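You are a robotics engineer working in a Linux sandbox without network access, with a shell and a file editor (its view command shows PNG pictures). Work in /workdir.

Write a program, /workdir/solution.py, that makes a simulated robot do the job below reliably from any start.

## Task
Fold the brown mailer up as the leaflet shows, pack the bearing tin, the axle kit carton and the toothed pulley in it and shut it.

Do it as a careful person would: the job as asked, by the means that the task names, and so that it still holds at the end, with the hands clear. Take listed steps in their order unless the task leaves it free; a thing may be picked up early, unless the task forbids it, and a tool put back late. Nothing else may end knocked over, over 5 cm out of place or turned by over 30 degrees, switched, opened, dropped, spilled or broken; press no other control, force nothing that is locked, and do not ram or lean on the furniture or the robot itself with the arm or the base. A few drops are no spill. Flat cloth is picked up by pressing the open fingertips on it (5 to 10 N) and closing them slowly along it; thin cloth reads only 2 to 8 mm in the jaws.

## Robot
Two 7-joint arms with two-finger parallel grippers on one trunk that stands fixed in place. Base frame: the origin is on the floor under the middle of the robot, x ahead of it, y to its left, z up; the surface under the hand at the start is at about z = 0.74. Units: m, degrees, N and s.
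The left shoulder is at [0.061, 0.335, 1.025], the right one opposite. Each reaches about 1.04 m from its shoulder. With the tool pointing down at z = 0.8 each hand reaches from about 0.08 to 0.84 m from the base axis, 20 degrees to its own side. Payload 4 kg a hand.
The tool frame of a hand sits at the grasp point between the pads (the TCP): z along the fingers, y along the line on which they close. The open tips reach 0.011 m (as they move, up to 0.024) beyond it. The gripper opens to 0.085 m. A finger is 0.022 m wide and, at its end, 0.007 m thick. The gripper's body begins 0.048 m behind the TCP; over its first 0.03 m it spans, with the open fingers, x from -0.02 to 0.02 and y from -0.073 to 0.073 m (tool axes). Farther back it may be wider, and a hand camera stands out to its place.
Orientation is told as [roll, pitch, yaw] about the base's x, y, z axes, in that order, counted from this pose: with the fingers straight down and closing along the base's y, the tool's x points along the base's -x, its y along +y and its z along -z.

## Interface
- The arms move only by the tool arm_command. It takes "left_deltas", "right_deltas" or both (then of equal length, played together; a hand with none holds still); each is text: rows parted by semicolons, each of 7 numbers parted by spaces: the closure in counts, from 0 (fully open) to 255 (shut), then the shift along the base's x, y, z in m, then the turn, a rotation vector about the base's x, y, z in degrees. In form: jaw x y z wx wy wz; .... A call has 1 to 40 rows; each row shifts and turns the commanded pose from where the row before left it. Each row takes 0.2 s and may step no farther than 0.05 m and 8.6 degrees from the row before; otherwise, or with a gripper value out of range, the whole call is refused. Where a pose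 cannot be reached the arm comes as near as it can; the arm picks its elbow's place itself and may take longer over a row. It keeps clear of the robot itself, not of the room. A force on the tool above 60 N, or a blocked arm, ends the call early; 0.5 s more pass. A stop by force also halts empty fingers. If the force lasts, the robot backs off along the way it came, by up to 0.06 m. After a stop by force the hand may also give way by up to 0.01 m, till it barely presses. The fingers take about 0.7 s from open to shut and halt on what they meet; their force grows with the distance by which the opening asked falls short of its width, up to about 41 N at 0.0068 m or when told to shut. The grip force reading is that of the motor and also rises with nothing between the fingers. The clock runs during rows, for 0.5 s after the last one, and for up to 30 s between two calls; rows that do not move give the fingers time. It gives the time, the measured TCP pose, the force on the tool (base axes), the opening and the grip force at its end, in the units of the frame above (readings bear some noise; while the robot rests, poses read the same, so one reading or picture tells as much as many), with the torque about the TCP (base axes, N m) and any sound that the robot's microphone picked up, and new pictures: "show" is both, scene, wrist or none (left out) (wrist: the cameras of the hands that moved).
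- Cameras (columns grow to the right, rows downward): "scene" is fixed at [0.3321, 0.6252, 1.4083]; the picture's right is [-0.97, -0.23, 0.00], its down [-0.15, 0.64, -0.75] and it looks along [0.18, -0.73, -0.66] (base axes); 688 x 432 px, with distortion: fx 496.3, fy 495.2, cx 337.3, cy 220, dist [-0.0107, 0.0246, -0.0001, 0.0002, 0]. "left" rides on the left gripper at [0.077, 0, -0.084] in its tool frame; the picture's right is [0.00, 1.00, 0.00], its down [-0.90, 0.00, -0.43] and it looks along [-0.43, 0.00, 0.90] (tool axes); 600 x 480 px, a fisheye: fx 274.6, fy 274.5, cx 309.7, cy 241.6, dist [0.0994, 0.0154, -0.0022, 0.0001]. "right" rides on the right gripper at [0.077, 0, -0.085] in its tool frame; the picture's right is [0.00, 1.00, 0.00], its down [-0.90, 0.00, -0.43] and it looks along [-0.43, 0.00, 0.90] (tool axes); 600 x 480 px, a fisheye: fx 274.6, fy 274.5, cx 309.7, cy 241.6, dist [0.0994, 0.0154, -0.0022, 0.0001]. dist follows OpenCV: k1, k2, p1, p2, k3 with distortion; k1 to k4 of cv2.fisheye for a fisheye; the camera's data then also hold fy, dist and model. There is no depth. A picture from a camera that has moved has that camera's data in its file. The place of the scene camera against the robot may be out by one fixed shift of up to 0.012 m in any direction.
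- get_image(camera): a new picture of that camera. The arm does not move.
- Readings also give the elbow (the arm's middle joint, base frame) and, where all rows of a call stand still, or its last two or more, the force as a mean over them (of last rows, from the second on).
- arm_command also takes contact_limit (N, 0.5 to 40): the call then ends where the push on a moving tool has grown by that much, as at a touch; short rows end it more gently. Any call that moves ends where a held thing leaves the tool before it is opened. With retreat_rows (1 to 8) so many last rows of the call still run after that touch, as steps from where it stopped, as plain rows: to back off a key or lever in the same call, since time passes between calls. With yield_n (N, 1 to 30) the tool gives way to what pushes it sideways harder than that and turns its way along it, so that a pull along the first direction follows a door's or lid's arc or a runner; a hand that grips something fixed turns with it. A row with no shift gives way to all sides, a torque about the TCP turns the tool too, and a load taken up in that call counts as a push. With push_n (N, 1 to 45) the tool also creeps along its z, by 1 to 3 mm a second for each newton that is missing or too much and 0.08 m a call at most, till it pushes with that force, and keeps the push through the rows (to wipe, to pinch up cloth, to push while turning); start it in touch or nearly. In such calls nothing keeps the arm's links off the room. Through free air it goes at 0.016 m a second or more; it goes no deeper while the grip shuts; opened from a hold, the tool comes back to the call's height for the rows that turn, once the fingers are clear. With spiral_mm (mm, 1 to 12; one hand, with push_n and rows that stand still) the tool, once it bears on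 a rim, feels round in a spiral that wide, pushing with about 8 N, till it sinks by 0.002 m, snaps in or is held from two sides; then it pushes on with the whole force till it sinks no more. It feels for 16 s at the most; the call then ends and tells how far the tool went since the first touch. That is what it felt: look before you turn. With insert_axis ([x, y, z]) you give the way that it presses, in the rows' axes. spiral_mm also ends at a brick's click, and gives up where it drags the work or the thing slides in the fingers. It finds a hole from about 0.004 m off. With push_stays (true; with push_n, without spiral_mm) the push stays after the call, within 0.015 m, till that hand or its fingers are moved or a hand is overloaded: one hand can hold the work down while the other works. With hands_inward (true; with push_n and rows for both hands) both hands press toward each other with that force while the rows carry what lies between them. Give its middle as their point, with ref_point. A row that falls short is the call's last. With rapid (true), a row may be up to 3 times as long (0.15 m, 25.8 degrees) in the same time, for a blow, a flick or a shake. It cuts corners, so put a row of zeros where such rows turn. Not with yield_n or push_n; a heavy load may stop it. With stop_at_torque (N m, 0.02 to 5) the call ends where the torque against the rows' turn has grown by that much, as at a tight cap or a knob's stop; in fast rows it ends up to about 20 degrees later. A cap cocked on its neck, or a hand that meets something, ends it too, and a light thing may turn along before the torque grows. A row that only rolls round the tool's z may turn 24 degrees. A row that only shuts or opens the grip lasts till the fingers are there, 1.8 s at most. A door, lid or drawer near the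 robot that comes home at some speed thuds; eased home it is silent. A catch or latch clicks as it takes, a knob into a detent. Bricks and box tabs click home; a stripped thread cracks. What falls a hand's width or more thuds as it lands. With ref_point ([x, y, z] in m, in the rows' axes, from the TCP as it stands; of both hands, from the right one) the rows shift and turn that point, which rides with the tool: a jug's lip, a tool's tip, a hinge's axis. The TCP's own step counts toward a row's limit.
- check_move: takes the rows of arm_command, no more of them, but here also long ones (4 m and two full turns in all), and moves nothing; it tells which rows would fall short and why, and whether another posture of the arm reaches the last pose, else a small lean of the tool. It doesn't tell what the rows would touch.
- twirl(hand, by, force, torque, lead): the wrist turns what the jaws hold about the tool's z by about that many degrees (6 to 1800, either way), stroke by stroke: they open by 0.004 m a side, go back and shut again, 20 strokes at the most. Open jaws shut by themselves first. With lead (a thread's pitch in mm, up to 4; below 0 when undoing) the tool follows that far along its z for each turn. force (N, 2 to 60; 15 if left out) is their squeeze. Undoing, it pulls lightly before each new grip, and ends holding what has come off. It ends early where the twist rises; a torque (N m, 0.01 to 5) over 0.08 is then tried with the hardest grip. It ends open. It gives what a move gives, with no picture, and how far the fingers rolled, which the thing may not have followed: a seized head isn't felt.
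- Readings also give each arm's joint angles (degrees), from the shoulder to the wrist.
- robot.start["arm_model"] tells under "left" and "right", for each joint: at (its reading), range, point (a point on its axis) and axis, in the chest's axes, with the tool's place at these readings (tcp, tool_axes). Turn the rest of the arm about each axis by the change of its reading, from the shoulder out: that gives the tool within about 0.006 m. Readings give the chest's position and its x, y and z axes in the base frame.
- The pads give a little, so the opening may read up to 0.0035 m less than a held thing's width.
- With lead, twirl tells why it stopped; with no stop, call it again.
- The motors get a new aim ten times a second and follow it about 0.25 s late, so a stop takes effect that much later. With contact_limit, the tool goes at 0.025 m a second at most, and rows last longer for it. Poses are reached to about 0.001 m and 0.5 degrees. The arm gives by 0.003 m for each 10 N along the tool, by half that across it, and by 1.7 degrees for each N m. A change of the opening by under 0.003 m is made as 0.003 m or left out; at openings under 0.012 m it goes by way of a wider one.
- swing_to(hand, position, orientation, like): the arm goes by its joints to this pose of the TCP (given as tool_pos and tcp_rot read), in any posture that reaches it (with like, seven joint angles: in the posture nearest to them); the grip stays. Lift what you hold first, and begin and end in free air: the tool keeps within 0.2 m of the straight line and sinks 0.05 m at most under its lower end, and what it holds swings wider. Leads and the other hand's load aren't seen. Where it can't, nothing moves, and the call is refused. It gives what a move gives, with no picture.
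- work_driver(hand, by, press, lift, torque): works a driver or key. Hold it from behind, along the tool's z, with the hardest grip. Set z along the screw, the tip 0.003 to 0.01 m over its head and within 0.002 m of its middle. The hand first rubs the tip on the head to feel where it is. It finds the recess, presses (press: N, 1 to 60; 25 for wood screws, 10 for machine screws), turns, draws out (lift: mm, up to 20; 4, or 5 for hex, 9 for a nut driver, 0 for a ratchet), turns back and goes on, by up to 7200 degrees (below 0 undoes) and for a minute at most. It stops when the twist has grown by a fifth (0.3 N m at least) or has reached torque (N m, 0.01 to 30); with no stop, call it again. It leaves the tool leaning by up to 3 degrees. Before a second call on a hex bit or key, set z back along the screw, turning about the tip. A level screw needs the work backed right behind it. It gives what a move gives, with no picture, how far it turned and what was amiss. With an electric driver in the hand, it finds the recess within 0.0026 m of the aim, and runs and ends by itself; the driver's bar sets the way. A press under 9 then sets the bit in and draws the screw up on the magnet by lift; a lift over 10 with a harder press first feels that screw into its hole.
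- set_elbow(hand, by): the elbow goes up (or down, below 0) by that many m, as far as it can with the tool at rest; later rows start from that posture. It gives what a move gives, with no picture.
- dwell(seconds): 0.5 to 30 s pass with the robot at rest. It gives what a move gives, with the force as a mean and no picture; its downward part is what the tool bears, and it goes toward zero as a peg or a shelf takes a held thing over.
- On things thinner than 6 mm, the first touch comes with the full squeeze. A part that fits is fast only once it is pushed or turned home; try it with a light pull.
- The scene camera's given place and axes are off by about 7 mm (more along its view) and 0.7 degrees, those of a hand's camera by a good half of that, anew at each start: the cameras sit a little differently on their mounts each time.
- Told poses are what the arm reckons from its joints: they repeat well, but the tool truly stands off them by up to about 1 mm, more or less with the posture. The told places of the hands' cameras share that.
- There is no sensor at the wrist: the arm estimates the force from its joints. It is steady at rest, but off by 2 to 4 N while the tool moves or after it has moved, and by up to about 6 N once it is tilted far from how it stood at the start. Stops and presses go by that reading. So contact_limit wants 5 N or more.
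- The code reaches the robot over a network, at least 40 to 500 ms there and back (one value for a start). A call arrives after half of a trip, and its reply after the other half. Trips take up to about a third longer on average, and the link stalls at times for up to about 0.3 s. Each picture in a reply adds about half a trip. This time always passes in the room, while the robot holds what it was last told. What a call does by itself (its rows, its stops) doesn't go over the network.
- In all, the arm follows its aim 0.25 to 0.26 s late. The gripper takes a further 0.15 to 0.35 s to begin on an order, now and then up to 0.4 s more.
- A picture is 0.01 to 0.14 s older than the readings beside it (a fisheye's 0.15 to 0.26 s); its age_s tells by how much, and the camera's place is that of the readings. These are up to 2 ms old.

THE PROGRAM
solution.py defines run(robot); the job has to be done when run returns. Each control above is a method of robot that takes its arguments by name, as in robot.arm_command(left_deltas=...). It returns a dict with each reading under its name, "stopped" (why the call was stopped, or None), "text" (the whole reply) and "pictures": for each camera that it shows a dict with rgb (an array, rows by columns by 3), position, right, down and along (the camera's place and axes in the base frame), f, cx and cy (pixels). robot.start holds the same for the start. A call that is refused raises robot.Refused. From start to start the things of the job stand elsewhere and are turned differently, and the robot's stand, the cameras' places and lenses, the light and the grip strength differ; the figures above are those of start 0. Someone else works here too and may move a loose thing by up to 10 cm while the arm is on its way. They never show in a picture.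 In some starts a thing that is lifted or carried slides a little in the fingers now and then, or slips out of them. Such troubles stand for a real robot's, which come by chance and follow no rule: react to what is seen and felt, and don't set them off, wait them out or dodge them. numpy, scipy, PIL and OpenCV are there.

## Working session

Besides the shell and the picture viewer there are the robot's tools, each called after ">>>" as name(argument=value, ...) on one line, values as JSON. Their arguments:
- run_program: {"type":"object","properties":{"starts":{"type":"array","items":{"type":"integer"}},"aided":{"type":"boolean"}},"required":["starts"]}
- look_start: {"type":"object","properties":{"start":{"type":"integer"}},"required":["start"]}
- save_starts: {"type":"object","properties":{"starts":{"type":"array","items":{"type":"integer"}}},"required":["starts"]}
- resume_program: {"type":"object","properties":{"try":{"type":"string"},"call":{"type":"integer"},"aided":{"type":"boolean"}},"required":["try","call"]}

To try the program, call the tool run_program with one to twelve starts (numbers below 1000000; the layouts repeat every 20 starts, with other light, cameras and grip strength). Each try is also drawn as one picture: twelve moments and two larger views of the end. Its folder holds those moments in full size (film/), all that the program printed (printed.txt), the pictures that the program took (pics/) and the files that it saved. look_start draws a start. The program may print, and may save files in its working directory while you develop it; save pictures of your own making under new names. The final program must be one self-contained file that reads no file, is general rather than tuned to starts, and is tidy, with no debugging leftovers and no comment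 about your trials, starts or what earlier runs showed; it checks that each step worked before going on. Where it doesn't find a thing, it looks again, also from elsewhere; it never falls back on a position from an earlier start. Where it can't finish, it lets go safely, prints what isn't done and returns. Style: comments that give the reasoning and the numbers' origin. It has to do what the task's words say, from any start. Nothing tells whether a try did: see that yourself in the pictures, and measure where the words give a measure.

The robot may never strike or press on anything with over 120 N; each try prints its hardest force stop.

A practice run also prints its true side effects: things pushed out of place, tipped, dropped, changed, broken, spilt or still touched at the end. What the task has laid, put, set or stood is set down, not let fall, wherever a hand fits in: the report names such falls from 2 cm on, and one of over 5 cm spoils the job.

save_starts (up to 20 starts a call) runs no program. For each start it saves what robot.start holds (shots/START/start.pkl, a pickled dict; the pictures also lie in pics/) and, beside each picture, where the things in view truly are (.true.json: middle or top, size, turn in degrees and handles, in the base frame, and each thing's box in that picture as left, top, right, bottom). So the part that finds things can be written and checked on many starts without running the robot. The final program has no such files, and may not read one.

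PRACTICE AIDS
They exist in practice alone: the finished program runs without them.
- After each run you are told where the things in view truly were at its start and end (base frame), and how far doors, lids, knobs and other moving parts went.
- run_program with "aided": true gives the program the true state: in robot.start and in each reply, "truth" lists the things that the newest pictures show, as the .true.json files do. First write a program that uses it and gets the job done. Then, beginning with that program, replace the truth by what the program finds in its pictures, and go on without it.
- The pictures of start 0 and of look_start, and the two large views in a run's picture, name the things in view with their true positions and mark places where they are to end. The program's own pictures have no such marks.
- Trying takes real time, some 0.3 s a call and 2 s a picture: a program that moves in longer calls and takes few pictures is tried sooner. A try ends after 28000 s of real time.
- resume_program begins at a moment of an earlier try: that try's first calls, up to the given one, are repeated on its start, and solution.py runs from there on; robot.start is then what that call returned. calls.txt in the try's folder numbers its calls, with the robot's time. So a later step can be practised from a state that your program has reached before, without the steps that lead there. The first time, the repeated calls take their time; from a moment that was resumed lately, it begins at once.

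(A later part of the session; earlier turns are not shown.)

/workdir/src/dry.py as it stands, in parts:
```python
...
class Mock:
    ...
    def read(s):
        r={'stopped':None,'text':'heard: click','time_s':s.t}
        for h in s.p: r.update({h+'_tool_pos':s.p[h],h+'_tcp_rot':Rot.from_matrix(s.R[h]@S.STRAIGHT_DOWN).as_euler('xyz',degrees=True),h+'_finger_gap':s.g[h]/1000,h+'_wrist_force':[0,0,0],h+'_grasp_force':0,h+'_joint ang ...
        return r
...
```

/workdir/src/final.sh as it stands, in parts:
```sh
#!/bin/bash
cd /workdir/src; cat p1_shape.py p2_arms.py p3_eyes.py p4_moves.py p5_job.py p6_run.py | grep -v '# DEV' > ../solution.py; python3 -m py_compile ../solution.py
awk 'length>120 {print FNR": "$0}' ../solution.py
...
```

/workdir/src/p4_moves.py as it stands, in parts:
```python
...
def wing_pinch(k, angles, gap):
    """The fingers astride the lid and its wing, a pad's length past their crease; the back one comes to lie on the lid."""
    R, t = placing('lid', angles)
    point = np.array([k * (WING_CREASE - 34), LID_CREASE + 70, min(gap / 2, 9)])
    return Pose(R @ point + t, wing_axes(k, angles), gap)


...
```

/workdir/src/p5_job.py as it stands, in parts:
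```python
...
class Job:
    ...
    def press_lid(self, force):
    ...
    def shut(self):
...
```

```bash
cd /workdir; sed -n 1,430p src/p5_job.py
```

```text
# ---------------------------------------------------------------- laying out the table

def distance_to_blank(frame, point):
    """From a point of the table to the flat blank lying at that frame; below 0 on it."""
    u, v = frame.to_local(point)[:2]
    return -max(cv2.pointPolygonTest(np.float32(panel.outline), (float(u), float(v)), True)
                for panel in PANELS.values())


def distance_to_item(item, point):
    """From a point of the table to the outline of a thing."""
    along, across = np.abs(item.frame.to_local(point)[:2])
    if item.is_round:
        return np.hypot(along, across) - item.width / 2
    return np.hypot(max(0, along - item.length / 2), max(0, across - item.width / 2))


def sliding_path(start, goal, leaflet_x):
    """Small steps from one place of the flat blank to another, pulled back from the leaflet."""
    corners = np.array([(u, v, 0) for panel in PANELS.values() for u, v in panel.outline], float)
    limit = leaflet_x - 12
    at_first = max(limit, start.to_base(corners)[:, 0].max())
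    path = []
    for part in np.linspace(0, 1, int(start.apart(goal) / 12) + 2):
        frame = start.toward(goal, part)
        over = frame.to_base(corners)[:, 0].max() - np.interp(part, [0, 0.3], [at_first, limit])
        path.append(frame._replace(x=frame.x - max(0, over)))
    return path


def caging(corner, slack, w):
    """The shut fingers in a corner between an ear and a side flap, the camera toward the other hand."""
    a, b = corner
    return Pose(np.array([a * (137.3 + 11 + slack), b * (58.2 + 8 + slack), w]), axes(W, -a * U), 0.0)


def best_cage(path):
    """The pair of opposite corners in which the hands can follow most of the path, and how much."""
    def possible(corners, frame):
        poses = {k: caging(corners[k], 0, 0).in_base(frame) for k in SIDE}
        across = poses[LEFT].tip - poses[RIGHT].tip
        # Beyond 72 degrees one arm would have to reach over the other.
        return across[1] > norm(across) * cos(72) and all(258 < stretch(k, poses[k]) < 720 for k in SIDE)

    def followed(corners):
        return len(list(itertools.takewhile(lambda frame: possible(corners, frame), path)))

    pairs = [{RIGHT: (a, b), LEFT: (-a, -b)} for a in (1, -1) for b in (1, -1)]
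    corners = max(pairs, key=lambda pair: (followed(pair), pair[RIGHT][0]))
    return corners, followed(corners)


# x, distance from the middle, height, heading and inward lean of the hands as they look over the table.
TOUR = ((460, 230, 200, 90, 40), (500, 200, 260, 178, 0), (450, 270, 280, 10, 0), (480, 370, 250, 90, 30),
        (560, 230, 260, 90, 30), (400, 340, 280, 140, 0))

# Where a thing goes in the box, the v at which it comes down past the rim, and how the hand leans:
# `forward` keeps the gripper's body off the upright lid, `inward` its knuckles off the side walls.
Slot = namedtuple('Slot', 'u v entry forward inward')
SLOTS = {'bearing tin': Slot(-26, 29, -6, 20, 14), 'axle kit carton': Slot(37, 4, -2, 10, 17),
         'toothed pulley': Slot(-20, -20, -24, 0, 10)}

# Outer wall, wall top and inner wall as a side flap may be met: flat, sprung back from each stage of the roll, rolled.
SIDE_SHAPES = ((0, 0, 0), (22, 5, 5), (46, 8, 5), (48, 42, 15), (50, 45, 55), (90, 90, 90))


# ---------------------------------------------------------------- the job

class Job:
    def __init__(self, robot):
        self.arms = Arms(robot)
        self.box = Mailer()
        # Blue, yellow and purple; sizes and hues as measured on pictures of them.
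        self.items = [Item('bearing tin', 49, 49, 132), Item('axle kit carton', 84, 34, -84),
                      Item('toothed pulley', 51, 51, 56)]
        self.eyes = Eyes(robot, self.box)
        # Where the folding is done: square to the robot, the lid away from it, well within both arms' reach.
        self.workplace = Frame(460.0, 0.0, -90.0)
        self.carried = dict.fromkeys(SIDE)

    # ------------------------------------------------------------ small moves

    def go(self, k, *poses, **options):
        return self.arms.move({k: [pose.in_base(self.box.frame) for pose in poses]}, **options)

    def go_both(self, ways, **options):
        return self.arms.move({k: [pose.in_base(self.box.frame) for pose in poses] for k, poses in ways.items()},
                              **options)

    def told(self, k):
        return self.arms.told[k].in_frame(self.box.frame)

    def felt(self, k):
        return self.arms.measured(k).in_frame(self.box.frame)

    def withdraw(self, *hands):
        """Straight up, then out to the side from where the hand looks on."""
        frame = self.box.frame if self.box.angles[wall(BACK)] > 30 else self.workplace
        ways = {}
        for k in hands:
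            if norm(self.arms.told[k].tip - viewing(k).in_base(frame).tip) < 8:
                continue
            up = self.arms.told[k].in_frame(frame).raised_to(140)
            up = up.shifted(V * np.clip(-12 - up.tip[1], -10, 0))  # away from the lid
            out = up._replace(tip=np.array([k * max(170, k * up.tip[0]), -20, up.tip[2]]))  # room to turn
            ways[k] = [pose.in_base(frame) for pose in (up, out, viewing(k), viewing(k))]
        if ways:
            self.arms.move(ways)
        for k in hands:
            if k in ways:
                self.arms.settle(k)
            if self.arms.wrist_flipped(k):
                # A swing may stray by 200 mm, so it is made well away from the lid.
                far = viewing(k).shifted(140 * k * U + 110 * W).in_base(frame)
                self.arms.move({k: [far]})
                self.arms.swing(k, far)
                self.arms.move({k: [viewing(k).in_base(frame)] * 2})

    def let_go(self):
        """Sets down or releases what the hands hold, and backs them out the way they point."""
        for k in SIDE:
            self.arms.settle(k)
            if self.carried[k] and self.holds(k, self.carried[k]):
                self.set_down(k)
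            if self.arms.gap(k) > self.arms.told[k].gap + 1.5:
                self.release(k, self.arms.gap(k) + 16)
        for k in SIDE:
            u, _, w = self.workplace.to_local(self.arms.told[k].tip)
            if w < 140 or abs(u) < 150:
                self.arms.move({k: [self.arms.told[k].drawn_back(85).slow(15)]})
            self.withdraw(k)

    def release(self, k, gap):
        self.arms.move({k: [self.arms.told[k].with_gap(min(OPEN, gap))] * 2})
        self.carried[k] = None

    def set_down(self, k):
        """Lowers a held thing till it bears, beside the box unless it is inside already."""
        pose = self.told(k)
        if abs(pose.tip[0]) < 150 and pose.tip[2] > 50:
            pose = pose.raised_to(105)
            self.go(k, pose, pose.shifted((k * 190 - pose.tip[0]) * U))
        self.go(k, self.told(k).shifted(-self.told(k).tip[2] * W).slow(5), contact_limit=8)

    def look(self, *creases, hands=SIDE):
        """Updates the mailer's place, these creases and the loose things; returns how far the mailer had moved."""
        before, views = self.box.frame, self.eyes.pictures(hands)
        if not self.eyes.follow_mailer(views, creases):
            raise Trouble('the mailer does not look as it should')
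        for item in self.loose_items():
            self.eyes.find_item(item, views)
        return before.apart(self.box.frame)

    def press(self, k, pose, force):
        """Comes down on the card from just above it and keeps pressing; returns the height it stands at."""
        self.go(k, pose.shifted(15 * W), pose.shifted(3 * W).slow(6))
        self.bear_down(k, force)
        return self.felt(k).tip[2] - pose.tip[2]

    def bear_down(self, k, force):
        self.go(k, *[self.told(k)] * 5, push_n=force, push_stays=True)
        self.arms.settle(k)

    def hold_down(self, k, pose, height=60):
        """One hand pins the mailer to the table. It looks again on the way, in case the mailer was moved."""
        for _ in range(4):
            up = self.told(k).raised_to(height)
            self.go(k, pose._replace(tip=up.tip), pose.raised_to(up.tip[2]), *[pose.raised_to(height)] * 2)
            if self.look() < 4:
                break
        off = self.press(k, pose, 22)
        if abs(off) > 5:
            raise Trouble('the %s hand came down %.0f mm off the card' % (SIDE[k], off))

    # ------------------------------------------------------------ the things to pack

    def loose_items(self):
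        return [item for item in self.items if not item.packed]

    def over_floor(self, point):
        return all(abs(self.box.frame.to_local(point)[:2]) < (EAR_CREASE, BACK_CREASE))

    def nearer_hand(self, item):
        return LEFT if item.frame.y > self.box.frame.y else RIGHT

    def grasp_for(self, k, item, forward):
        """The grasp, in the base frame, that leaves the fingers and the elbow most room.

        The hand leans about the line on which it closes, so the pads stay upright on the thing.
        """
        if item.is_round:
            headings = np.arange(40, 221, 15)
        else:
            along = -k * item.frame.yaw % 180
            headings = [h for h in (along, along + 180) if 10 < h < 300]
        centre = item.frame.origin + W * item.height / 2
        depth = (item.height / 2 - 3.8 - 11 * sin(forward)) / cos(forward)  # the pads' corners clear flat card

        def grasp(heading):
            R = upright(k, heading)
            R = rot(R[:, 1], -forward) @ R
            return Pose(centre + depth * R[:, 2], R, item.width)

        def room(heading):
            pose = grasp(heading)
            fingers = [centre + side * pose.R[:, 1] * (item.width / 2 + 16) for side in (1, -1)]
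            gaps = [distance_to_item(other, finger) - 13 for finger in fingers
                    for other in self.loose_items() if other is not item]
            gaps += [self.eyes.leaflet_x - finger[0] - 13 for finger in fingers]
            return min([20, stretch(k, pose) - 255] + gaps) - abs(heading - 90) / 100

        return grasp(max(headings, key=room))

    def still_there(self, item, k):
        """From close above, sees whether the thing lies within 12 mm of where it was, and notes just where."""
        before, views = item.frame, self.eyes.pictures([k])
        if self.eyes.find_item(item, views):
            turn = 0 if item.is_round else wrap(item.frame.yaw - before.yaw, 180)
            item.frame = item.frame._replace(yaw=before.yaw + turn)
            return item.frame.apart(before, 40) < 12
        spot = self.eyes.spot_item(item, views)
        if spot is not None and distance_to_item(item, spot) < 0:  # glare hides a part of it
            return True
        self.search(item)
        return False

    def pick(self, item, forward):
        """Grips a thing where it lies, and returns the hand that has it."""
        for _ in range(5):
            k = self.nearer_hand(item)
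            if self.box.angles[wall(BACK)] > 30:
                self.pull_clear(k, item)
            grasp, before = self.grasp_for(k, item, forward), item.frame
            ready = grasp._replace(gap=min(OPEN, item.width + 18))
            high = max(self.arms.told[k].tip[2], TABLE + 120)
            self.arms.move({k: [self.arms.told[k].raised_to(high), ready.raised_to(high),
                                *[ready.shifted(45 * W)] * 2]})
            self.arms.settle(k)
            if self.still_there(item, k):
                grasp, ready = (pose.in_frame(before).in_base(item.frame) for pose in (grasp, ready))
                self.arms.move({k: [ready.shifted(20 * W)]})
                if not self.arms.move({k: [ready.slow(5)]}, contact_limit=10):
                    shut = grasp.with_gap(item.width - 12)
                    self.arms.move({k: [shut] * 3})
                    if self.holds(k, item):
                        self.carried[k] = item
                        return k
                self.arms.move({k: [self.arms.told[k].with_gap(ready.gap), ready.shifted(60 * W)]})
            if self.nearer_hand(item) != k:
                self.withdraw(k)
        raise Trouble('the %s could not be picked up' % item.name)

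    def holds(self, k, item):
        return item.width - 7 < self.arms.gap(k) < item.width + 4

    def drag(self, k, start, goal):
        """Presses the shut fingertips on a thing's top and slides it; they grip better than what it lies on."""
        self.withdraw(k)
        self.go(k, viewing(k)._replace(R=start.R), start.drawn_back(110), start.drawn_back(22).slow(20))
        self.go(k, *[self.told(k)] * 14, push_n=7)  # it creeps down at 3 mm a row
        self.arms.settle(k)
        self.go(k, self.told(k).shifted(goal - start.tip).slow(4), self.told(k).shifted(goal - start.tip), push_n=7)
        self.arms.settle(k)
        self.go(k, self.told(k).drawn_back(110).slow(20))
        self.withdraw(k)

    def pull_clear(self, k, item):
        """Draws a thing out sideways if it lies so near the box that the hand would meet a wall or a wing."""
        if self.over_floor(item.frame.origin):
            raise Trouble('the %s has fallen into the box' % item.name)
        u, v, _ = self.box.frame.to_local(item.frame.origin)
        if abs(u) < 165 and self.box.angles[side_panels(k)[0]] > 45:
            start = pressing(u, v, W + 0.6 * k * U - (0.25 * V if v < BACK_CREASE else -0.25 * V), -V, w=item.height)
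            self.drag(k, start, start.tip + (k * 185 - u) * U)
            self.look()

    def search(self, item):
        """Looks for a thing in the box and over the whole table."""
        self.withdraw(*SIDE)
        if not self.eyes.find_item(item, self.eyes.pictures()):
            found = any(self.eyes.find_item(item, views) for views in self.tour())
            self.withdraw(*SIDE)
            if not found:
                raise Trouble('the %s is nowhere to be seen' % item.name)

    def tour(self):
        """Yields pictures of the table from one pair of places after another, with the wrists turned between."""
        for x, y, z, heading, lean in TOUR:
            poses = {k: Pose(np.array([x, -k * y, TABLE + z]), rot(U, k * lean) @ upright(k, heading)) for k in SIDE}
            self.arms.move({k: [self.arms.told[k].raised_to(TABLE + 200), pose, pose] for k, pose in poses.items()})
            yield self.eyes.pictures()

    def park(self, item, is_free):
        """Sets a thing down at the nearest spot that the folding leaves alone."""
        others = [other for other in self.items if other is not item]
        spots = [np.array([x, y, TABLE]) for x in range(360, 601, 20) for y in range(-560, 561, 20)
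                 if self.eyes.table_edge + 70 < x < self.eyes.leaflet_x - 110 and y * item.frame.y > 0]
        spots.sort(key=lambda spot: norm(spot - item.frame.origin))
        spot = next((spot for spot in spots if is_free(spot, item.radius + 10)
                     and all(distance_to_item(other, spot) > item.radius + 35 for other in others)), None)
        if spot is None:
            raise Trouble('there is no room for the ' + item.name)
        k = self.pick(item, 0 if stretch(self.nearer_hand(item), Pose(item.frame.origin, STRAIGHT_DOWN)) > 275 else 12)
        shut = self.arms.told[k]
        there = shut.shifted(spot - item.frame.origin)
        # It is carried low, so that no harm is done if it slips.
        way = [shut.shifted(24 * W).slow(12), there.shifted(24 * W).slow(25), there.shifted(0.5 * W).slow(6)]
        self.arms.move({k: way}, carrying=True)
        shift = self.arms.told[k].tip - shut.tip
        item.frame = item.frame._replace(x=item.frame.x + shift[0], y=item.frame.y + shift[1])
        self.release(k, item.width + 14)
        self.arms.move({k: [self.arms.told[k].shifted(90 * W)] * 2})
        self.still_there(item, k)

    # ------------------------------------------------------------ getting ready

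    def survey(self):
        # The hand that starts nearer the middle goes first, to make room for the other.
        for k in sorted(SIDE, key=lambda k: -k * self.arms.told[k].tip[1]):
            self.arms.swing(k, viewing(k).shifted(30 * k * U + 50 * W).in_base(self.workplace))
        views = []
        for more in self.tour():
            views = views[-4:] + more  # three turns of each wrist tell how its camera sits
            if len(views) == 6 and self.eyes.survey(views):
                break
        else:
            raise Trouble('the mailer is nowhere to be seen')
        # 230 mm to the leaflet leave room for a hand behind the upright lid.
        self.workplace = self.workplace._replace(x=np.clip(self.eyes.leaflet_x - 230, 440, 470))
        for item in self.items:
            if not self.eyes.find_item(item, views):
                self.search(item)
        self.withdraw(*SIDE)

    def clear_table(self, path, slack=0):
        """Moves aside whatever the blank would sweep, or a hand would meet at the side flaps."""
        def is_free(point, radius):
            u, v, _ = self.workplace.to_local(point)
            in_reach = abs(u) < 305 + radius and -200 < v < 130 + radius
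            return not in_reach and all(distance_to_blank(frame, point) > radius + 25 for frame in path[1::2])

        for _ in range(7):
            in_the_way = [item for item in self.items if not is_free(item.frame.origin, item.radius - slack)]
            if not in_the_way:
                return
            self.park(max(in_the_way, key=lambda item: abs(item.frame.y)), is_free)
        raise Trouble('the table could not be cleared')

    def square_up(self):
        """Slides the flat blank into place, caged between two fingertips."""
        goal = self.workplace._replace(x=min(self.workplace.x, self.eyes.leaflet_x - 312))  # the blank is 298 long
        for _ in range(7):
            self.clear_table(sliding_path(self.box.frame, goal, self.eyes.leaflet_x))
            if self.box.frame.apart(goal) < 15:
                return
            self.withdraw(*SIDE)
            path = sliding_path(self.box.frame, goal, self.eyes.leaflet_x)
            corners, count = best_cage(path)
            if count < 2:
                raise Trouble('the blank lies out of reach')
            cage = {k: partial(caging, corners[k]) for k in SIDE}
            self.go_both({k: [self.told(k).raised_to(110), cage[k](9, 110), cage[k](9, 70)] for k in SIDE})
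            for k in SIDE:
                self.arms.settle(k)
            if self.look() > 10:
                continue
            self.go_both({k: [cage[k](9, 10), cage[k](9, 0.4).slow(4), cage[k](1.5, 0.4).slow(4)] for k in SIDE})
            self.arms.move({k: [cage[k](1.5, 0.4).in_base(frame) for frame in path[1:count]] for k in SIDE})
            self.box.frame = path[count - 1]
            self.go_both({k: [cage[k](5, 0.4), cage[k](5, 20).slow(10), cage[k](5, 60)] for k in SIDE})
            self.withdraw(*SIDE)
            self.look()
        raise Trouble('the blank could not be slid into place')

    def carry_back(self, k):
        """Slides the box to the workplace by what the hand holds of it."""
        self.arms.move({k: [self.told(k).in_base(self.workplace).slow(12)]})
        self.box.frame = self.workplace

    def get_ready(self, *creases):
        """Sees how things stand before a step, and puts right what has been moved since the last."""
        angles = self.box.angles
        self.withdraw(*SIDE)
        if not self.eyes.follow_mailer(self.eyes.pictures(), creases):
            found = any(self.eyes.follow_mailer(views, creases) for views in self.tour())
            self.withdraw(*SIDE)
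            if not found:
                raise Trouble('the mailer does not look as it should')
        for item in self.loose_items():
            self.eyes.find_item(item, self.eyes.latest)
        if angles[wall(BACK)] < 5:
            self.square_up()
        elif angles[wall(FRONT)] > 55 and angles['lid'] < 20 and self.box.frame.apart(self.workplace) > 35:
            self.take_front_wall(RIGHT)
            self.carry_back(RIGHT)
            self.leave_front_wall(RIGHT)
            self.look(*map(wall, END))
        if angles[side_panels(LEFT)[0]] < 80:
            self.clear_table([self.box.frame] * 2, slack=25)
            self.withdraw(*SIDE)

    # ------------------------------------------------------------ folding

    def lift_ear(self, e):
        """Brings a flat right ear upright while the left hand holds the card behind its crease.

        Nothing gets under card that lies flat, so at first the finger presses on the cut edge (5 mm of
        give in the arm make about 10 N) and lifts it by friction. Let go at 43 degrees the ear springs
        back to 18, which leaves room for the fingertip to get 12 mm under it and simply push.
        """
        start = ear_lift(e, 0, 5.3)
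        beside = start.shifted(12 * U)
        self.go(RIGHT, beside.raised_to(max(100, self.told(RIGHT).tip[2])), *[beside.shifted(15 * W)] * 2)
        self.arms.settle(RIGHT)
        # The edge is only 3 mm high, so the table is felt for rather than trusted to the millimetre.
        self.go(RIGHT, beside.shifted(4 * W).slow(6), beside.shifted(-2.5 * W).slow(2.5), beside.shifted(-2.5 * W))
        down = (np.clip(self.felt(RIGHT).tip[2] - beside.tip[2], -2.5, 2) - 0.7) * W
        self.go(RIGHT, beside.shifted(down), start.shifted(down).slow(3.1), start.shifted(down))
        print('edge', down[2].round(1), self.felt(RIGHT).tip - start.tip, self.arms.force(RIGHT))  # DEV
        by_friction = [ear_lift(e, a, np.interp(a, [20, 43], [5.3, 3])).shifted(down * max(0, 1 - a / 10))
                       for a in (1, 2, 4, 6, 9, 12, 16, 20, 25, 30, 36, 43, 43)]
        from_under = [ear_lift(e, a, under=12).slow(7) for a in range(16, 91, 6)]
        between = [ear_lift(e, 43, -8).slow(8), ear_lift(e, 25, -8).slow(8), from_under[0].shifted(10 * U)]
        if self.go(RIGHT, *by_friction, *between, *from_under, contact_limit=25):
            raise Trouble('the fingertip did not get under the card')
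        print('lifted', self.arms.gap(RIGHT), self.arms.force(RIGHT))  # DEV

    def take_ear(self, e):
```

```bash
cd /workdir; sed -n 431,846p src/p5_job.py
```

```text
        """The right hand grips the right ear of an end wall, as a handle for it; the left one pins the blank."""
        angles = self.box.angles
        if angles[wall(e)] < 20:
            self.hold_down(LEFT, pressing(-38, e * 88, W - 0.5 * U, U, 40.0), 60 + 3 * angles[wall(e)])
            angles[wall(e)] = 0
            self.look()
            self.lift_ear(e)
            self.go(RIGHT, ear_grip(e, 0, 88, 36, 12), ear_grip(e, 0, 80, 36, 4), *[ear_grip(e, 0)] * 3)
            self.withdraw(LEFT)
            self.go(LEFT, flap_hold(LEFT).raised_to(60))
            self.press(LEFT, flap_hold(LEFT), 22)
        else:  # a wall that is part way up holds its ear out already
            self.hold_down(LEFT, flap_hold(LEFT))
            ready = ear_grip(e, angles[wall(e)], max(angles[ear(RIGHT, e)], 65 - angles[wall(e)]), 50)
            self.go(RIGHT, ready.drawn_back(70).raised_to(140), ready.drawn_back(70), ready.slow(15),
                    *[ready._replace(gap=0)] * 3)
        if self.arms.gap(RIGHT) < CARD / 2:
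            raise Trouble('the ear of the %s could not be gripped' % wall(e))

    def raise_wall(self, e):
        """Card springs back to about 0.58 of the angle it was held at, so the wall is held at 146 degrees."""
        self.get_ready(wall(e), ear(LEFT, e), ear(RIGHT, e))
        if self.box.angles[wall(e)] > 76:
            return
        self.take_ear(e)
        self.go(RIGHT, *[ear_grip(e, a) for a in np.linspace(0, 146, 31) if a >= self.box.angles[wall(e)]])
        self.arms.wait(20)
        self.go(RIGHT, *[ear_grip(e, a) for a in np.linspace(146, 88, 13)])
        self.box.angles.update({wall(e): 88, ear(LEFT, e): -8, ear(RIGHT, e): 0})
        if self.arms.gap(RIGHT) < CARD / 2:
            raise Trouble('the ear of the %s slipped out of the fingers' % wall(e))
        self.withdraw(LEFT)
        self.look(hands=[LEFT])
        grip = self.told(RIGHT)
        self.carry_back(RIGHT)
        self.go(RIGHT, *[grip.with_gap(30)] * 2, grip.with_gap(30).drawn_back(80))
        self.withdraw(RIGHT)
        self.look(wall(e), ear(LEFT, e), ear(RIGHT, e))
        if self.box.angles[wall(e)] < 76:
            raise Trouble('the %s does not stay up' % wall(e))

    def fold_ear(self, k, e):
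        """Pushed nearly flat on its wall and held, an ear springs back to a little over 90 degrees."""
        angles = self.box.angles
        for attempt in range(3):
            first = angles[wall(e)]
            start = ear_push(k, e, first, -10, 14)
            self.go(k, start.drawn_back(75).raised_to(140), start.drawn_back(75).slow(28), start.slow(20))
            # The push also takes the wall back to about 72 degrees.
            stroke = np.linspace(-10, 168 + 5 * attempt, 24)
            poses = [ear_push(k, e, np.interp(a, [90, 160], [first, min(first, 74)]), a) for a in stroke]
            self.go(k, *poses)
            self.arms.wait(10)
            self.go(k, *poses[:10:-1], poses[11].drawn_back(90))
            angles.update({wall(e): min(first, 74), ear(k, e): 95})
            self.withdraw(k)
            self.look(wall(e), ear(k, e))
            if angles[ear(k, e)] > 84:
                return
        raise Trouble('the %s does not stay in' % ear(k, e))

    def true_back_wall(self, k):
        """Under 84 degrees an ear's corner stands so high that a side wall cannot be rolled over it."""
        angles = self.box.angles
        for top in (94, 97, 100):
            if angles[wall(BACK)] > 84:
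                return
            first = angles[wall(BACK)] - 4
            start = back_nudge(k, first, 8)
            beside = start.shifted(110 * k * U + 10 * W)
            self.go(k, beside.raised_to(160), beside, start.slow(25),
                    *[back_nudge(k, a) for a in np.linspace(first, top, 8)])
            self.arms.wait(2)
            end = back_nudge(k, 80)
            self.go(k, end.slow(8), beside.slow(30))
            angles[wall(BACK)] = 87
            self.withdraw(k)
            self.look(wall(BACK))
        if angles[wall(BACK)] < 82:
            raise Trouble('the back wall does not stand upright')

    def fold_ears(self, k):
        self.get_ready(*map(wall, END), *[ear(k, e) for e in END])
        self.hold_down(-k, flap_hold(-k))
        for e in END:
            if self.box.angles[ear(k, e)] < 84:
                self.look(wall(e))
                self.fold_ear(k, e)
        if k == LEFT:
            self.true_back_wall(k)
        self.withdraw(-k)

    def take_front_wall(self, k):
        """Grips the front wall as it leans and sets it upright."""
        angles = self.box.angles
        for _ in range(4):
            ready = front_grip(k, angles[wall(FRONT)], 34)
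            self.go(k, ready.drawn_back(60).raised_to(140), *[ready.drawn_back(60)] * 2)
            self.arms.settle(k)
            if self.look() > 4:
                continue
            self.go(k, ready.slow(20), *[front_grip(k, angles[wall(FRONT)])] * 3)
            if CARD / 2 < self.arms.gap(k) < 2 * CARD:
                # A little short of upright it leaves the inner wall room to swing past.
                goal = 87 if angles[side_panels(RIGHT)[1]] > 80 else 85
                self.go(k, *[front_grip(k, a) for a in np.linspace(angles[wall(FRONT)], goal, 4)])
                angles[wall(FRONT)] = goal
                return
            self.go(k, ready, ready, ready.drawn_back(60))
            self.withdraw(k)
            self.look(wall(FRONT))
        raise Trouble('the front wall could not be gripped')

    def leave_front_wall(self, k):
        self.go(k, *[front_grip(k, self.box.angles[wall(FRONT)], gap) for gap in (0, 30, 30)])
        self.withdraw(k)

    def pinch_side(self, k):
        """Closes the fingers on both walls, low down, so that the tabs scrape over the base to their slots."""
        for gap, u in ((38, 92), (28, 92), (20, 91), (0, 84)):
            self.go(k, *[side_pinch(k, 0, 14, gap, u)] * 2)
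        for _ in range(4):
            self.arms.wait(0.5)
            print('pinch', self.arms.gap(k))  # DEV
            if self.arms.gap(k) < 2.3 * CARD:  # it should read outer wall, ears and inner wall
                raise Trouble('the fingers missed the %s side wall' % SIDE[k])
            if self.arms.gap(k) < 4 * CARD:
                return
            # The tabs have jammed on the base. Rocking the hand outward lifts the inner wall off it.
            self.go(k, *[side_pinch(k, -6, 14, 26, 92)] * 2)
            self.go(k, *[side_pinch(k, -6, 14, 0, 81)] * 2, *[side_pinch(k, a, 15, 0, 83) for a in (-2, 2, 6, 9, 4, 0)])
        raise Trouble('the tabs of the %s side wall jam on the base' % SIDE[k])

    def press_home(self, k):
        """The fingers keep the walls together, but loosely, while the palm presses the wall top down.

        A slot leaves its tab only a millimetre of play, so the inner finger also draws the inner
        wall against the ears; 6 mm of give in the arm make about 8 N.
        """
        middle = self.felt(k).tip[0]
        for outward, gap in ((6, 11), (9, 10.6), (2, 10.2)):
            above = side_press(middle + k * outward, 21, gap)
            self.go(k, *[self.told(k).with_gap(gap + 0.5)] * 2, above.slow(8), above)
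            self.go(k, above.shifted(-26 * W).slow(1), contact_limit=40)
            print('home', self.arms.gap(k), self.arms.force(k), self.felt(k).tip, self.arms.heard)  # DEV
            if 'click' in self.arms.heard:
                break
        # The tabs click before the wall top is level; with the fingers open it goes down the rest of the way.
        free = side_press(middle, 21, 26)
        self.go(k, side_press(middle, 21, gap).slow(5), free, free)
        if 'click' in self.arms.heard:
            self.go(k, free.shifted(-26 * W).slow(1), contact_limit=35)
            print('home2', self.arms.gap(k), self.arms.force(k), self.felt(k).tip)  # DEV
            self.go(k, free.slow(8))

    def fork_side(self, k):
        """Gets under the flat side flap, raises the outer wall and bends the inner one over till it lies level."""
        hold, scoop = self.told(-k), side_scoop(k)
        self.box.angles[side_panels(k)[0]] = 40
        # Tipped by 8.5 degrees, the box lifts the far end of the flap by 45 mm.
        self.go_both({-k: [tipping(-k, hold, a) for a in np.linspace(1, 8.5, 5)],
                      k: [scoop.drawn_back(55).raised_to(130), scoop.drawn_back(55)]})
        self.go(k, scoop.slow(10), scoop)
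        self.go_both({-k: [tipping(-k, hold, a) for a in (6, 4, 2, 0)] + [hold.shifted(-2 * W)],
                      k: [side_fork(k, 40, 0).with_gap(0).slow(6)]})
        self.go(k, *[side_fork(k, 40, 0)] * 4,
                *[side_fork(k, a, b) for a, b in zip(range(40, 90, 7), (2, 5, 8, 10, 12, 13, 14, 15))],
                *[side_fork(k, 90, b) for b in (25, 35, 45, 55, 65, 75, 83, 90)])

    def fork_curled_side(self, k):
        """The same for a flap that has been rolled before and has sprung part way back."""
        sprung = 95 - self.box.angles[side_panels(k)[0]]
        poses = [tipping(k, side_fork(k, 90, 90), a) for a in np.linspace(sprung, 0, 8)]
        self.go(k, poses[0].drawn_back(70).raised_to(140), poses[0].drawn_back(70), poses[0].slow(15), *poses)

    def roll_side(self, k):
        """Raises an outer side wall, rolls the inner one over the ears and presses its tabs into the slots."""
        angles, names = self.box.angles, side_panels(k)
        shapes = [dict(zip(names, shape)) for shape in SIDE_SHAPES]
        if angles[names[0]]:
            self.eyes.choose_shape(self.eyes.pictures(), shapes)
        self.get_ready(*map(wall, END))
        self.take_front_wall(-k)
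        if angles[names[0]]:  # it has been worked on before
            self.eyes.choose_shape(self.eyes.pictures([k]), shapes)
        if angles[names[0]] > 80:
            self.go(k, side_pinch(k, 0, 140, 38, 104), side_pinch(k, 0, 30, 38, 104).slow(20))
        else:
            fork = self.fork_curled_side if angles[names[1]] > 30 else self.fork_side
            fork(k)
            self.go(k, *[side_pinch(k, lean, w) for lean, w in ((32, 46), (24, 44), (16, 42), (9, 37))],
                    *[side_pinch(k, 4, 24, 48)] * 2)
        self.arms.heard = ''
        self.pinch_side(k)
        self.go(-k, front_grip(-k, 90).shifted(-2 * W).slow(3))
        angles.update(dict.fromkeys(names + [ear(k, e) for e in END] + [wall(FRONT)], 90))
        self.press_home(k)
        self.withdraw(k)
        self.leave_front_wall(-k)
        self.look(*map(wall, END))
        if 'click' not in self.arms.heard:
            raise Trouble('the tabs of the %s side wall did not click home' % SIDE[k])

    # ------------------------------------------------------------ packing and shutting

    def put_in(self, item):
        """Carries a thing low to the side of the box, lifts it over the wall and sets it down in its slot."""
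        slot = SLOTS[item.name]
        k = self.pick(item, slot.forward)
        shut = self.arms.told[k]
        R = rot(V, -np.sign(slot.u) * slot.inward) @ axes(W - V * tan(slot.forward), -V)
        # The thing is tilted with the hand; its lower edge is to end 1 mm over the floor.
        centre = np.array([slot.u, slot.v, CARD + 1 + item.width / 2 * sin(slot.inward) + item.height / 2])
        there = Pose(centre + R @ shut.R.T @ (shut.tip - item.frame.origin - W * item.height / 2), R, shut.gap)
        # It comes down clear of its neighbour and of the back wall, and is slid the last 4 mm.
        down, above = there.shifted(-4 * V + 3 * W), there.drawn_back(90)
        above = above.shifted((there.tip[1] - above.tip[1] + slot.entry - slot.v) * V)
        beside = above._replace(tip=np.array([k * 190, -25, 42]))
        way = [shut.shifted(28 * W).slow(14), beside.in_base(self.box.frame).slow(30)]
        lost = self.arms.move({k: way}, carrying=True)
        if not lost and self.holds(k, item):
            self.look(hands=[-k])
            low = down.shifted(0.3 * (above.tip - down.tip))
            if not self.go(k, beside.raised_to(above.tip[2]), above, low.slow(21), carrying=True):
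                self.go(k, down.slow(5), there.shifted(2 * W).slow(3), there.slow(2), carrying=True, contact_limit=7)
        item.frame = Frame(*self.arms.told[k].tip[:2], item.frame.yaw)
        self.release(k, item.width + 6)
        self.go(k, self.told(k).drawn_back(max(10, 115 - self.told(k).tip[2])).slow(20))
        self.withdraw(k)

    def lies_inside(self, item):
        """Looks straight down into the box, and notes where the thing lies in it."""
        k = -int(np.sign(SLOTS[item.name].u))
        self.go(k, *[overlooking(k)] * 2)
        views = self.eyes.pictures([k])
        self.withdraw(k)
        spot = self.eyes.spot_item(item, views, CARD)
        if spot is None or not self.over_floor(spot):
            return False
        if not self.eyes.find_item(item, views, CARD):
            item.frame = item.frame._replace(x=spot[0], y=spot[1])
        return True

    def pack(self, item):
        slot = SLOTS[item.name]
        self.get_ready()
        for _ in range(5):
            if not self.over_floor(item.frame.origin):
                self.put_in(item)
                self.look()
            if self.lies_inside(item):
                break
            self.search(item)
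        else:
            raise Trouble('the %s did not get into the box' % item.name)
        item.packed = True
        # A thing that slid in the fingers may lie in another's slot, or where a wing or the tuck flap comes down.
        for _ in range(2):
            u, v, _ = self.box.frame.to_local(item.frame.origin)
            print(item.name, 'lies at %.1f %.1f' % (u, v))  # DEV
            if np.hypot(u - slot.u, v - slot.v) < 9:
                return
            up = W - U * (u + slot.u) / 250 - V * (max(v, slot.v) + 20) / 115  # leaning away from wall and lid
            start = pressing(u, v, up, -V, w=CARD + item.height)
            k = LEFT if u > 0 else RIGHT
            hold = rim_hold(-k)  # else the box slides along
            self.go(-k, viewing(-k)._replace(R=hold.R), hold.shifted(50 * W), hold.shifted(10 * W),
                    hold.shifted(-5 * W).slow(4))
            self.drag(k, start, start.tip + (slot.u - u) * U + (slot.v - v) * V)
            self.withdraw(-k)
            self.look()
            self.lies_inside(item)

    def hold_side(self, k):
        """Grips a side wall, so that the box stays put while the other hand pushes on its lid."""
        for _ in range(4):
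            self.go(k, *[wall_pinch(k, 30).drawn_back(100)] * 2)
            if self.look(hands=[-k]) < 4:
                break
        self.go(k, wall_pinch(k, 30).slow(20), *[wall_pinch(k)] * 2)
        if not 2 * CARD < self.arms.gap(k) < 4 * CARD:
            raise Trouble('the fingers missed the %s side wall' % SIDE[k])

    def leave_side(self, k):
        self.go(k, *[wall_pinch(k, 30)] * 2, wall_pinch(k, 30).drawn_back(100))
        self.withdraw(k)

    def fold_tuck_flap(self):
        """Held at 115 degrees the flap keeps about 66, and so enough spring to press on the front wall later."""
        angles = self.box.angles
        self.get_ready('lid', 'tuck flap')
        self.hold_side(LEFT)
        self.look('lid', hands=[RIGHT])
        grip = partial(tuck_grip, RIGHT, angles['lid'])
        ready = grip(angles['tuck flap'], 40)
        beside = ready.drawn_back(100)
        self.go(RIGHT, beside._replace(R=axes(U + W, V)), beside, ready.slow(25), *[grip(angles['tuck flap'])] * 3)
        if self.arms.gap(RIGHT) < CARD / 2:
            raise Trouble('the fingers missed the tuck flap')
        self.go(RIGHT, *map(grip, np.linspace(angles['tuck flap'], 115, 17)))
        print('creased', self.arms.gap(RIGHT), self.arms.force(RIGHT), self.arms.force(LEFT)); self.eyes.peek()  # DEV
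        self.arms.wait(10)
        self.go(RIGHT, *map(grip, range(110, 69, -8)), *[grip(68, 30)] * 2, grip(68, 30).drawn_back(100))
        angles['tuck flap'] = 66
        self.withdraw(RIGHT)
        self.leave_side(LEFT)
        self.look('lid', 'tuck flap')
        if angles['tuck flap'] < 50:
            raise Trouble('the tuck flap does not stay bent')

    def fold_wing(self, k):
        """One finger sweeps the wing round, then the hand squeezes it toward the lid.

        An opening of 19.5 mm holds it at 154 degrees, from which it springs back to just over 90.
        """
        angles = self.box.angles
        self.get_ready('lid', wing(k))
        self.hold_side(-k)
        self.look('lid', hands=[k])
        sweep = [wing_push(k, angles, a) for a in range(0, 136, 9)]
        behind = wing_push(k, angles, 0, 16)
        self.go(k, behind.drawn_back(70).raised_to(150), behind.drawn_back(70), behind.slow(25), *sweep)
        squeeze = [wing_pinch(k, angles, gap).slow(4) for gap in (52, 44, 36, 28, 19.5)]
        self.go(k, *squeeze, squeeze[-1])
        print('wing gap', self.arms.gap(k)); self.eyes.peek()  # DEV
        self.arms.wait(8)
        self.go(k, *squeeze[-2::-1], *sweep[:9:-1], sweep[10].drawn_back(100))
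        angles[wing(k)] = 92
        self.withdraw(k)
        self.leave_side(-k)
        self.look('lid', wing(k))
        if angles[wing(k)] < 84:
            raise Trouble('the %s does not stay in' % wing(k))

    def tuck_in(self, bend):
        """One hand brings the lid down, squeezes the tuck flap under it and lowers that behind the front wall.

        Bent by 118 degrees the flap's end passes 13 mm inside the wall; past 125 it may jam between the wings.
        """
        angles = self.box.angles
        self.hold_down(LEFT, rim_pin(LEFT), 110)
        self.look('lid', 'tuck flap', hands=[RIGHT])
        first, half_shut = angles['lid'], max(45, angles['lid'])
        astride = lid_finger(RIGHT, first, 12, -18, OPEN, 12)
        self.go(RIGHT, self.told(RIGHT).raised_to(250), astride.raised_to(250), astride.slow(20),
                *[lid_finger(RIGHT, first + part * (half_shut - first), 12 + 16 * part, -18, OPEN).slow(8)
                  for part in np.linspace(0, 1, 10)])
        print('half', self.arms.force(RIGHT), self.arms.force(LEFT)); self.eyes.peek()  # DEV
        # The jaws follow their orders later than the arm does, so the squeeze goes in small steps.
        squeeze = [tuck_squeeze(RIGHT, half_shut, a) for a in np.linspace(angles['tuck flap'] - 8, bend, 20)]
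        self.go(RIGHT, *[squeeze[0]] * 3, *squeeze, squeeze[-1])
        print('bent', self.arms.gap(RIGHT), squeeze[-1].gap, self.arms.force(RIGHT)); self.eyes.peek()  # DEV
        self.go(RIGHT, *[tuck_squeeze(RIGHT, lid, bend) for lid in np.linspace(half_shut, 66, 8)])
        print('tucked', self.arms.gap(RIGHT), self.arms.force(RIGHT)); self.eyes.peek()  # DEV
        # The front finger lets go while the back one keeps the lid going down.
        self.go(RIGHT, *[lid_finger(RIGHT, lid, 45, lean, gap)
                         for lid, lean, gap in ((67, 22, 54), (68, 14, 62), (69, 7, 70), (70, 0, 70))])
        print('freed', self.arms.force(RIGHT)); self.eyes.peek()  # DEV
        self.go(RIGHT, *[lid_finger(RIGHT, lid, 45, 0, 70) for lid in range(73, 89, 3)], contact_limit=20)
        print('down', self.arms.force(RIGHT)); self.eyes.peek()  # DEV
        self.withdraw(RIGHT)
        self.withdraw(LEFT)
        # Inside, the flap's friction keeps the lid down; outside, both spring back.
        self.eyes.choose_shape(self.eyes.pictures(), [{'lid': 86, 'tuck flap': 90}, {'lid': 72, 'tuck flap': 100},
                                                      {'lid': 46, 'tuck flap': 68}])
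        self.look('lid')

    def press_lid(self, force):
        angles = self.box.angles
        above = lid_press(RIGHT, angles, 25)
        self.go(RIGHT, self.told(RIGHT).raised_to(170), above.raised_to(170), above, lid_press(RIGHT, angles).slow(8),
                *[lid_press(RIGHT, {**angles, 'lid': a}) for a in np.linspace(angles['lid'], 90, 5)])
        self.bear_down(RIGHT, force)
        # Card that is held for a while loses some of its spring.
        self.arms.wait(15)
        print('lid', self.felt(RIGHT).tip, self.arms.force(RIGHT))  # DEV
        is_down = self.felt(RIGHT).tip[2] < RIM + 3
        self.withdraw(RIGHT)
        self.arms.wait(5)
        angles.update({'lid': 90, 'tuck flap': 90})
        self.look('lid')
        return is_down and angles['lid'] > 85

    def shut(self):
        angles = self.box.angles
        self.get_ready('lid')
        for bend, force in ((120, 10), (124, 16), (128, 22)):
            if angles['lid'] < 64:
                self.tuck_in(bend)
            if angles['lid'] >= 64 and self.press_lid(force):
                return
        raise Trouble('the lid does not stay shut')

    def attempt(self, step):
        """Each step begins by seeing how far it has got, so one that fails can simply be begun again."""
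        for tries in range(4):
            try:
                if tries:
                    self.let_go()
                return step()
            except Trouble as trouble:
                if tries == 3:
                    raise
                print('Beginning a step again: %s.' % trouble)

    def steps(self):
        """The leaflet's order."""
        return [('find the things', self.survey),
                ('lay the blank square', self.square_up),
                *[('raise the ' + wall(e), partial(self.raise_wall, e)) for e in END],
                *[('fold the %s ears in' % SIDE[k], partial(self.fold_ears, k)) for k in SIDE],
                *[('roll the %s side wall in' % SIDE[k], partial(self.roll_side, k)) for k in SIDE],
                *[('pack the ' + item.name, partial(self.pack, item)) for item in self.items],
                ('fold the tuck flap', self.fold_tuck_flap),
                *[('fold the ' + wing(k), partial(self.fold_wing, k)) for k in SIDE],
                ('shut the lid', self.shut)]
```

```bash
cd /workdir/src; python3 - <<'P'
import re
p='p4_moves.py'; s=open(p).read()
s=s.replace('''    """The fingers astride the lid and its wing, a pad's length past their crease; the back one comes to lie on the lid."""''','''    """The fingers astride the lid and its wing, a pad's length past the crease; the back one lies on the lid."""''')
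open(p,'w').write(s)
p='p5_job.py'; s=open(p).read()
s=s.replace('''    def press_lid(self, force):
        angles''','''    def press_lid(self, force):
        """Presses the lid down on the rim, and returns whether it stays there."""
        angles''')
s=s.replace('''    def shut(self):
        angles''','''    def shut(self):
        """A lid under 64 degrees has its tuck flap outside. Each new try bends the flap more and presses harder."""
        angles''')
open(p,'w').write(s)
P
./final.sh; cp ../solution.py final_050.py; grep -n -i 'start \|trial\|run 0\|earlier' ../solution.py | head -20
```

```text
unused def run
1746 ../solution.py
1171:            start = pressing(u, v, W + 0.6 * k * U - (0.25 * V if v < BACK_CREASE else -0.25 * V), -V, w=item.height)
1309:        start = ear_lift(e, 0, 5.3)
1371:            start = ear_push(k, e, first, -10, 14)
1393:            start = back_nudge(k, first, 8)
1584:            start = pressing(u, v, up, -V, w=CARD + item.height)
```

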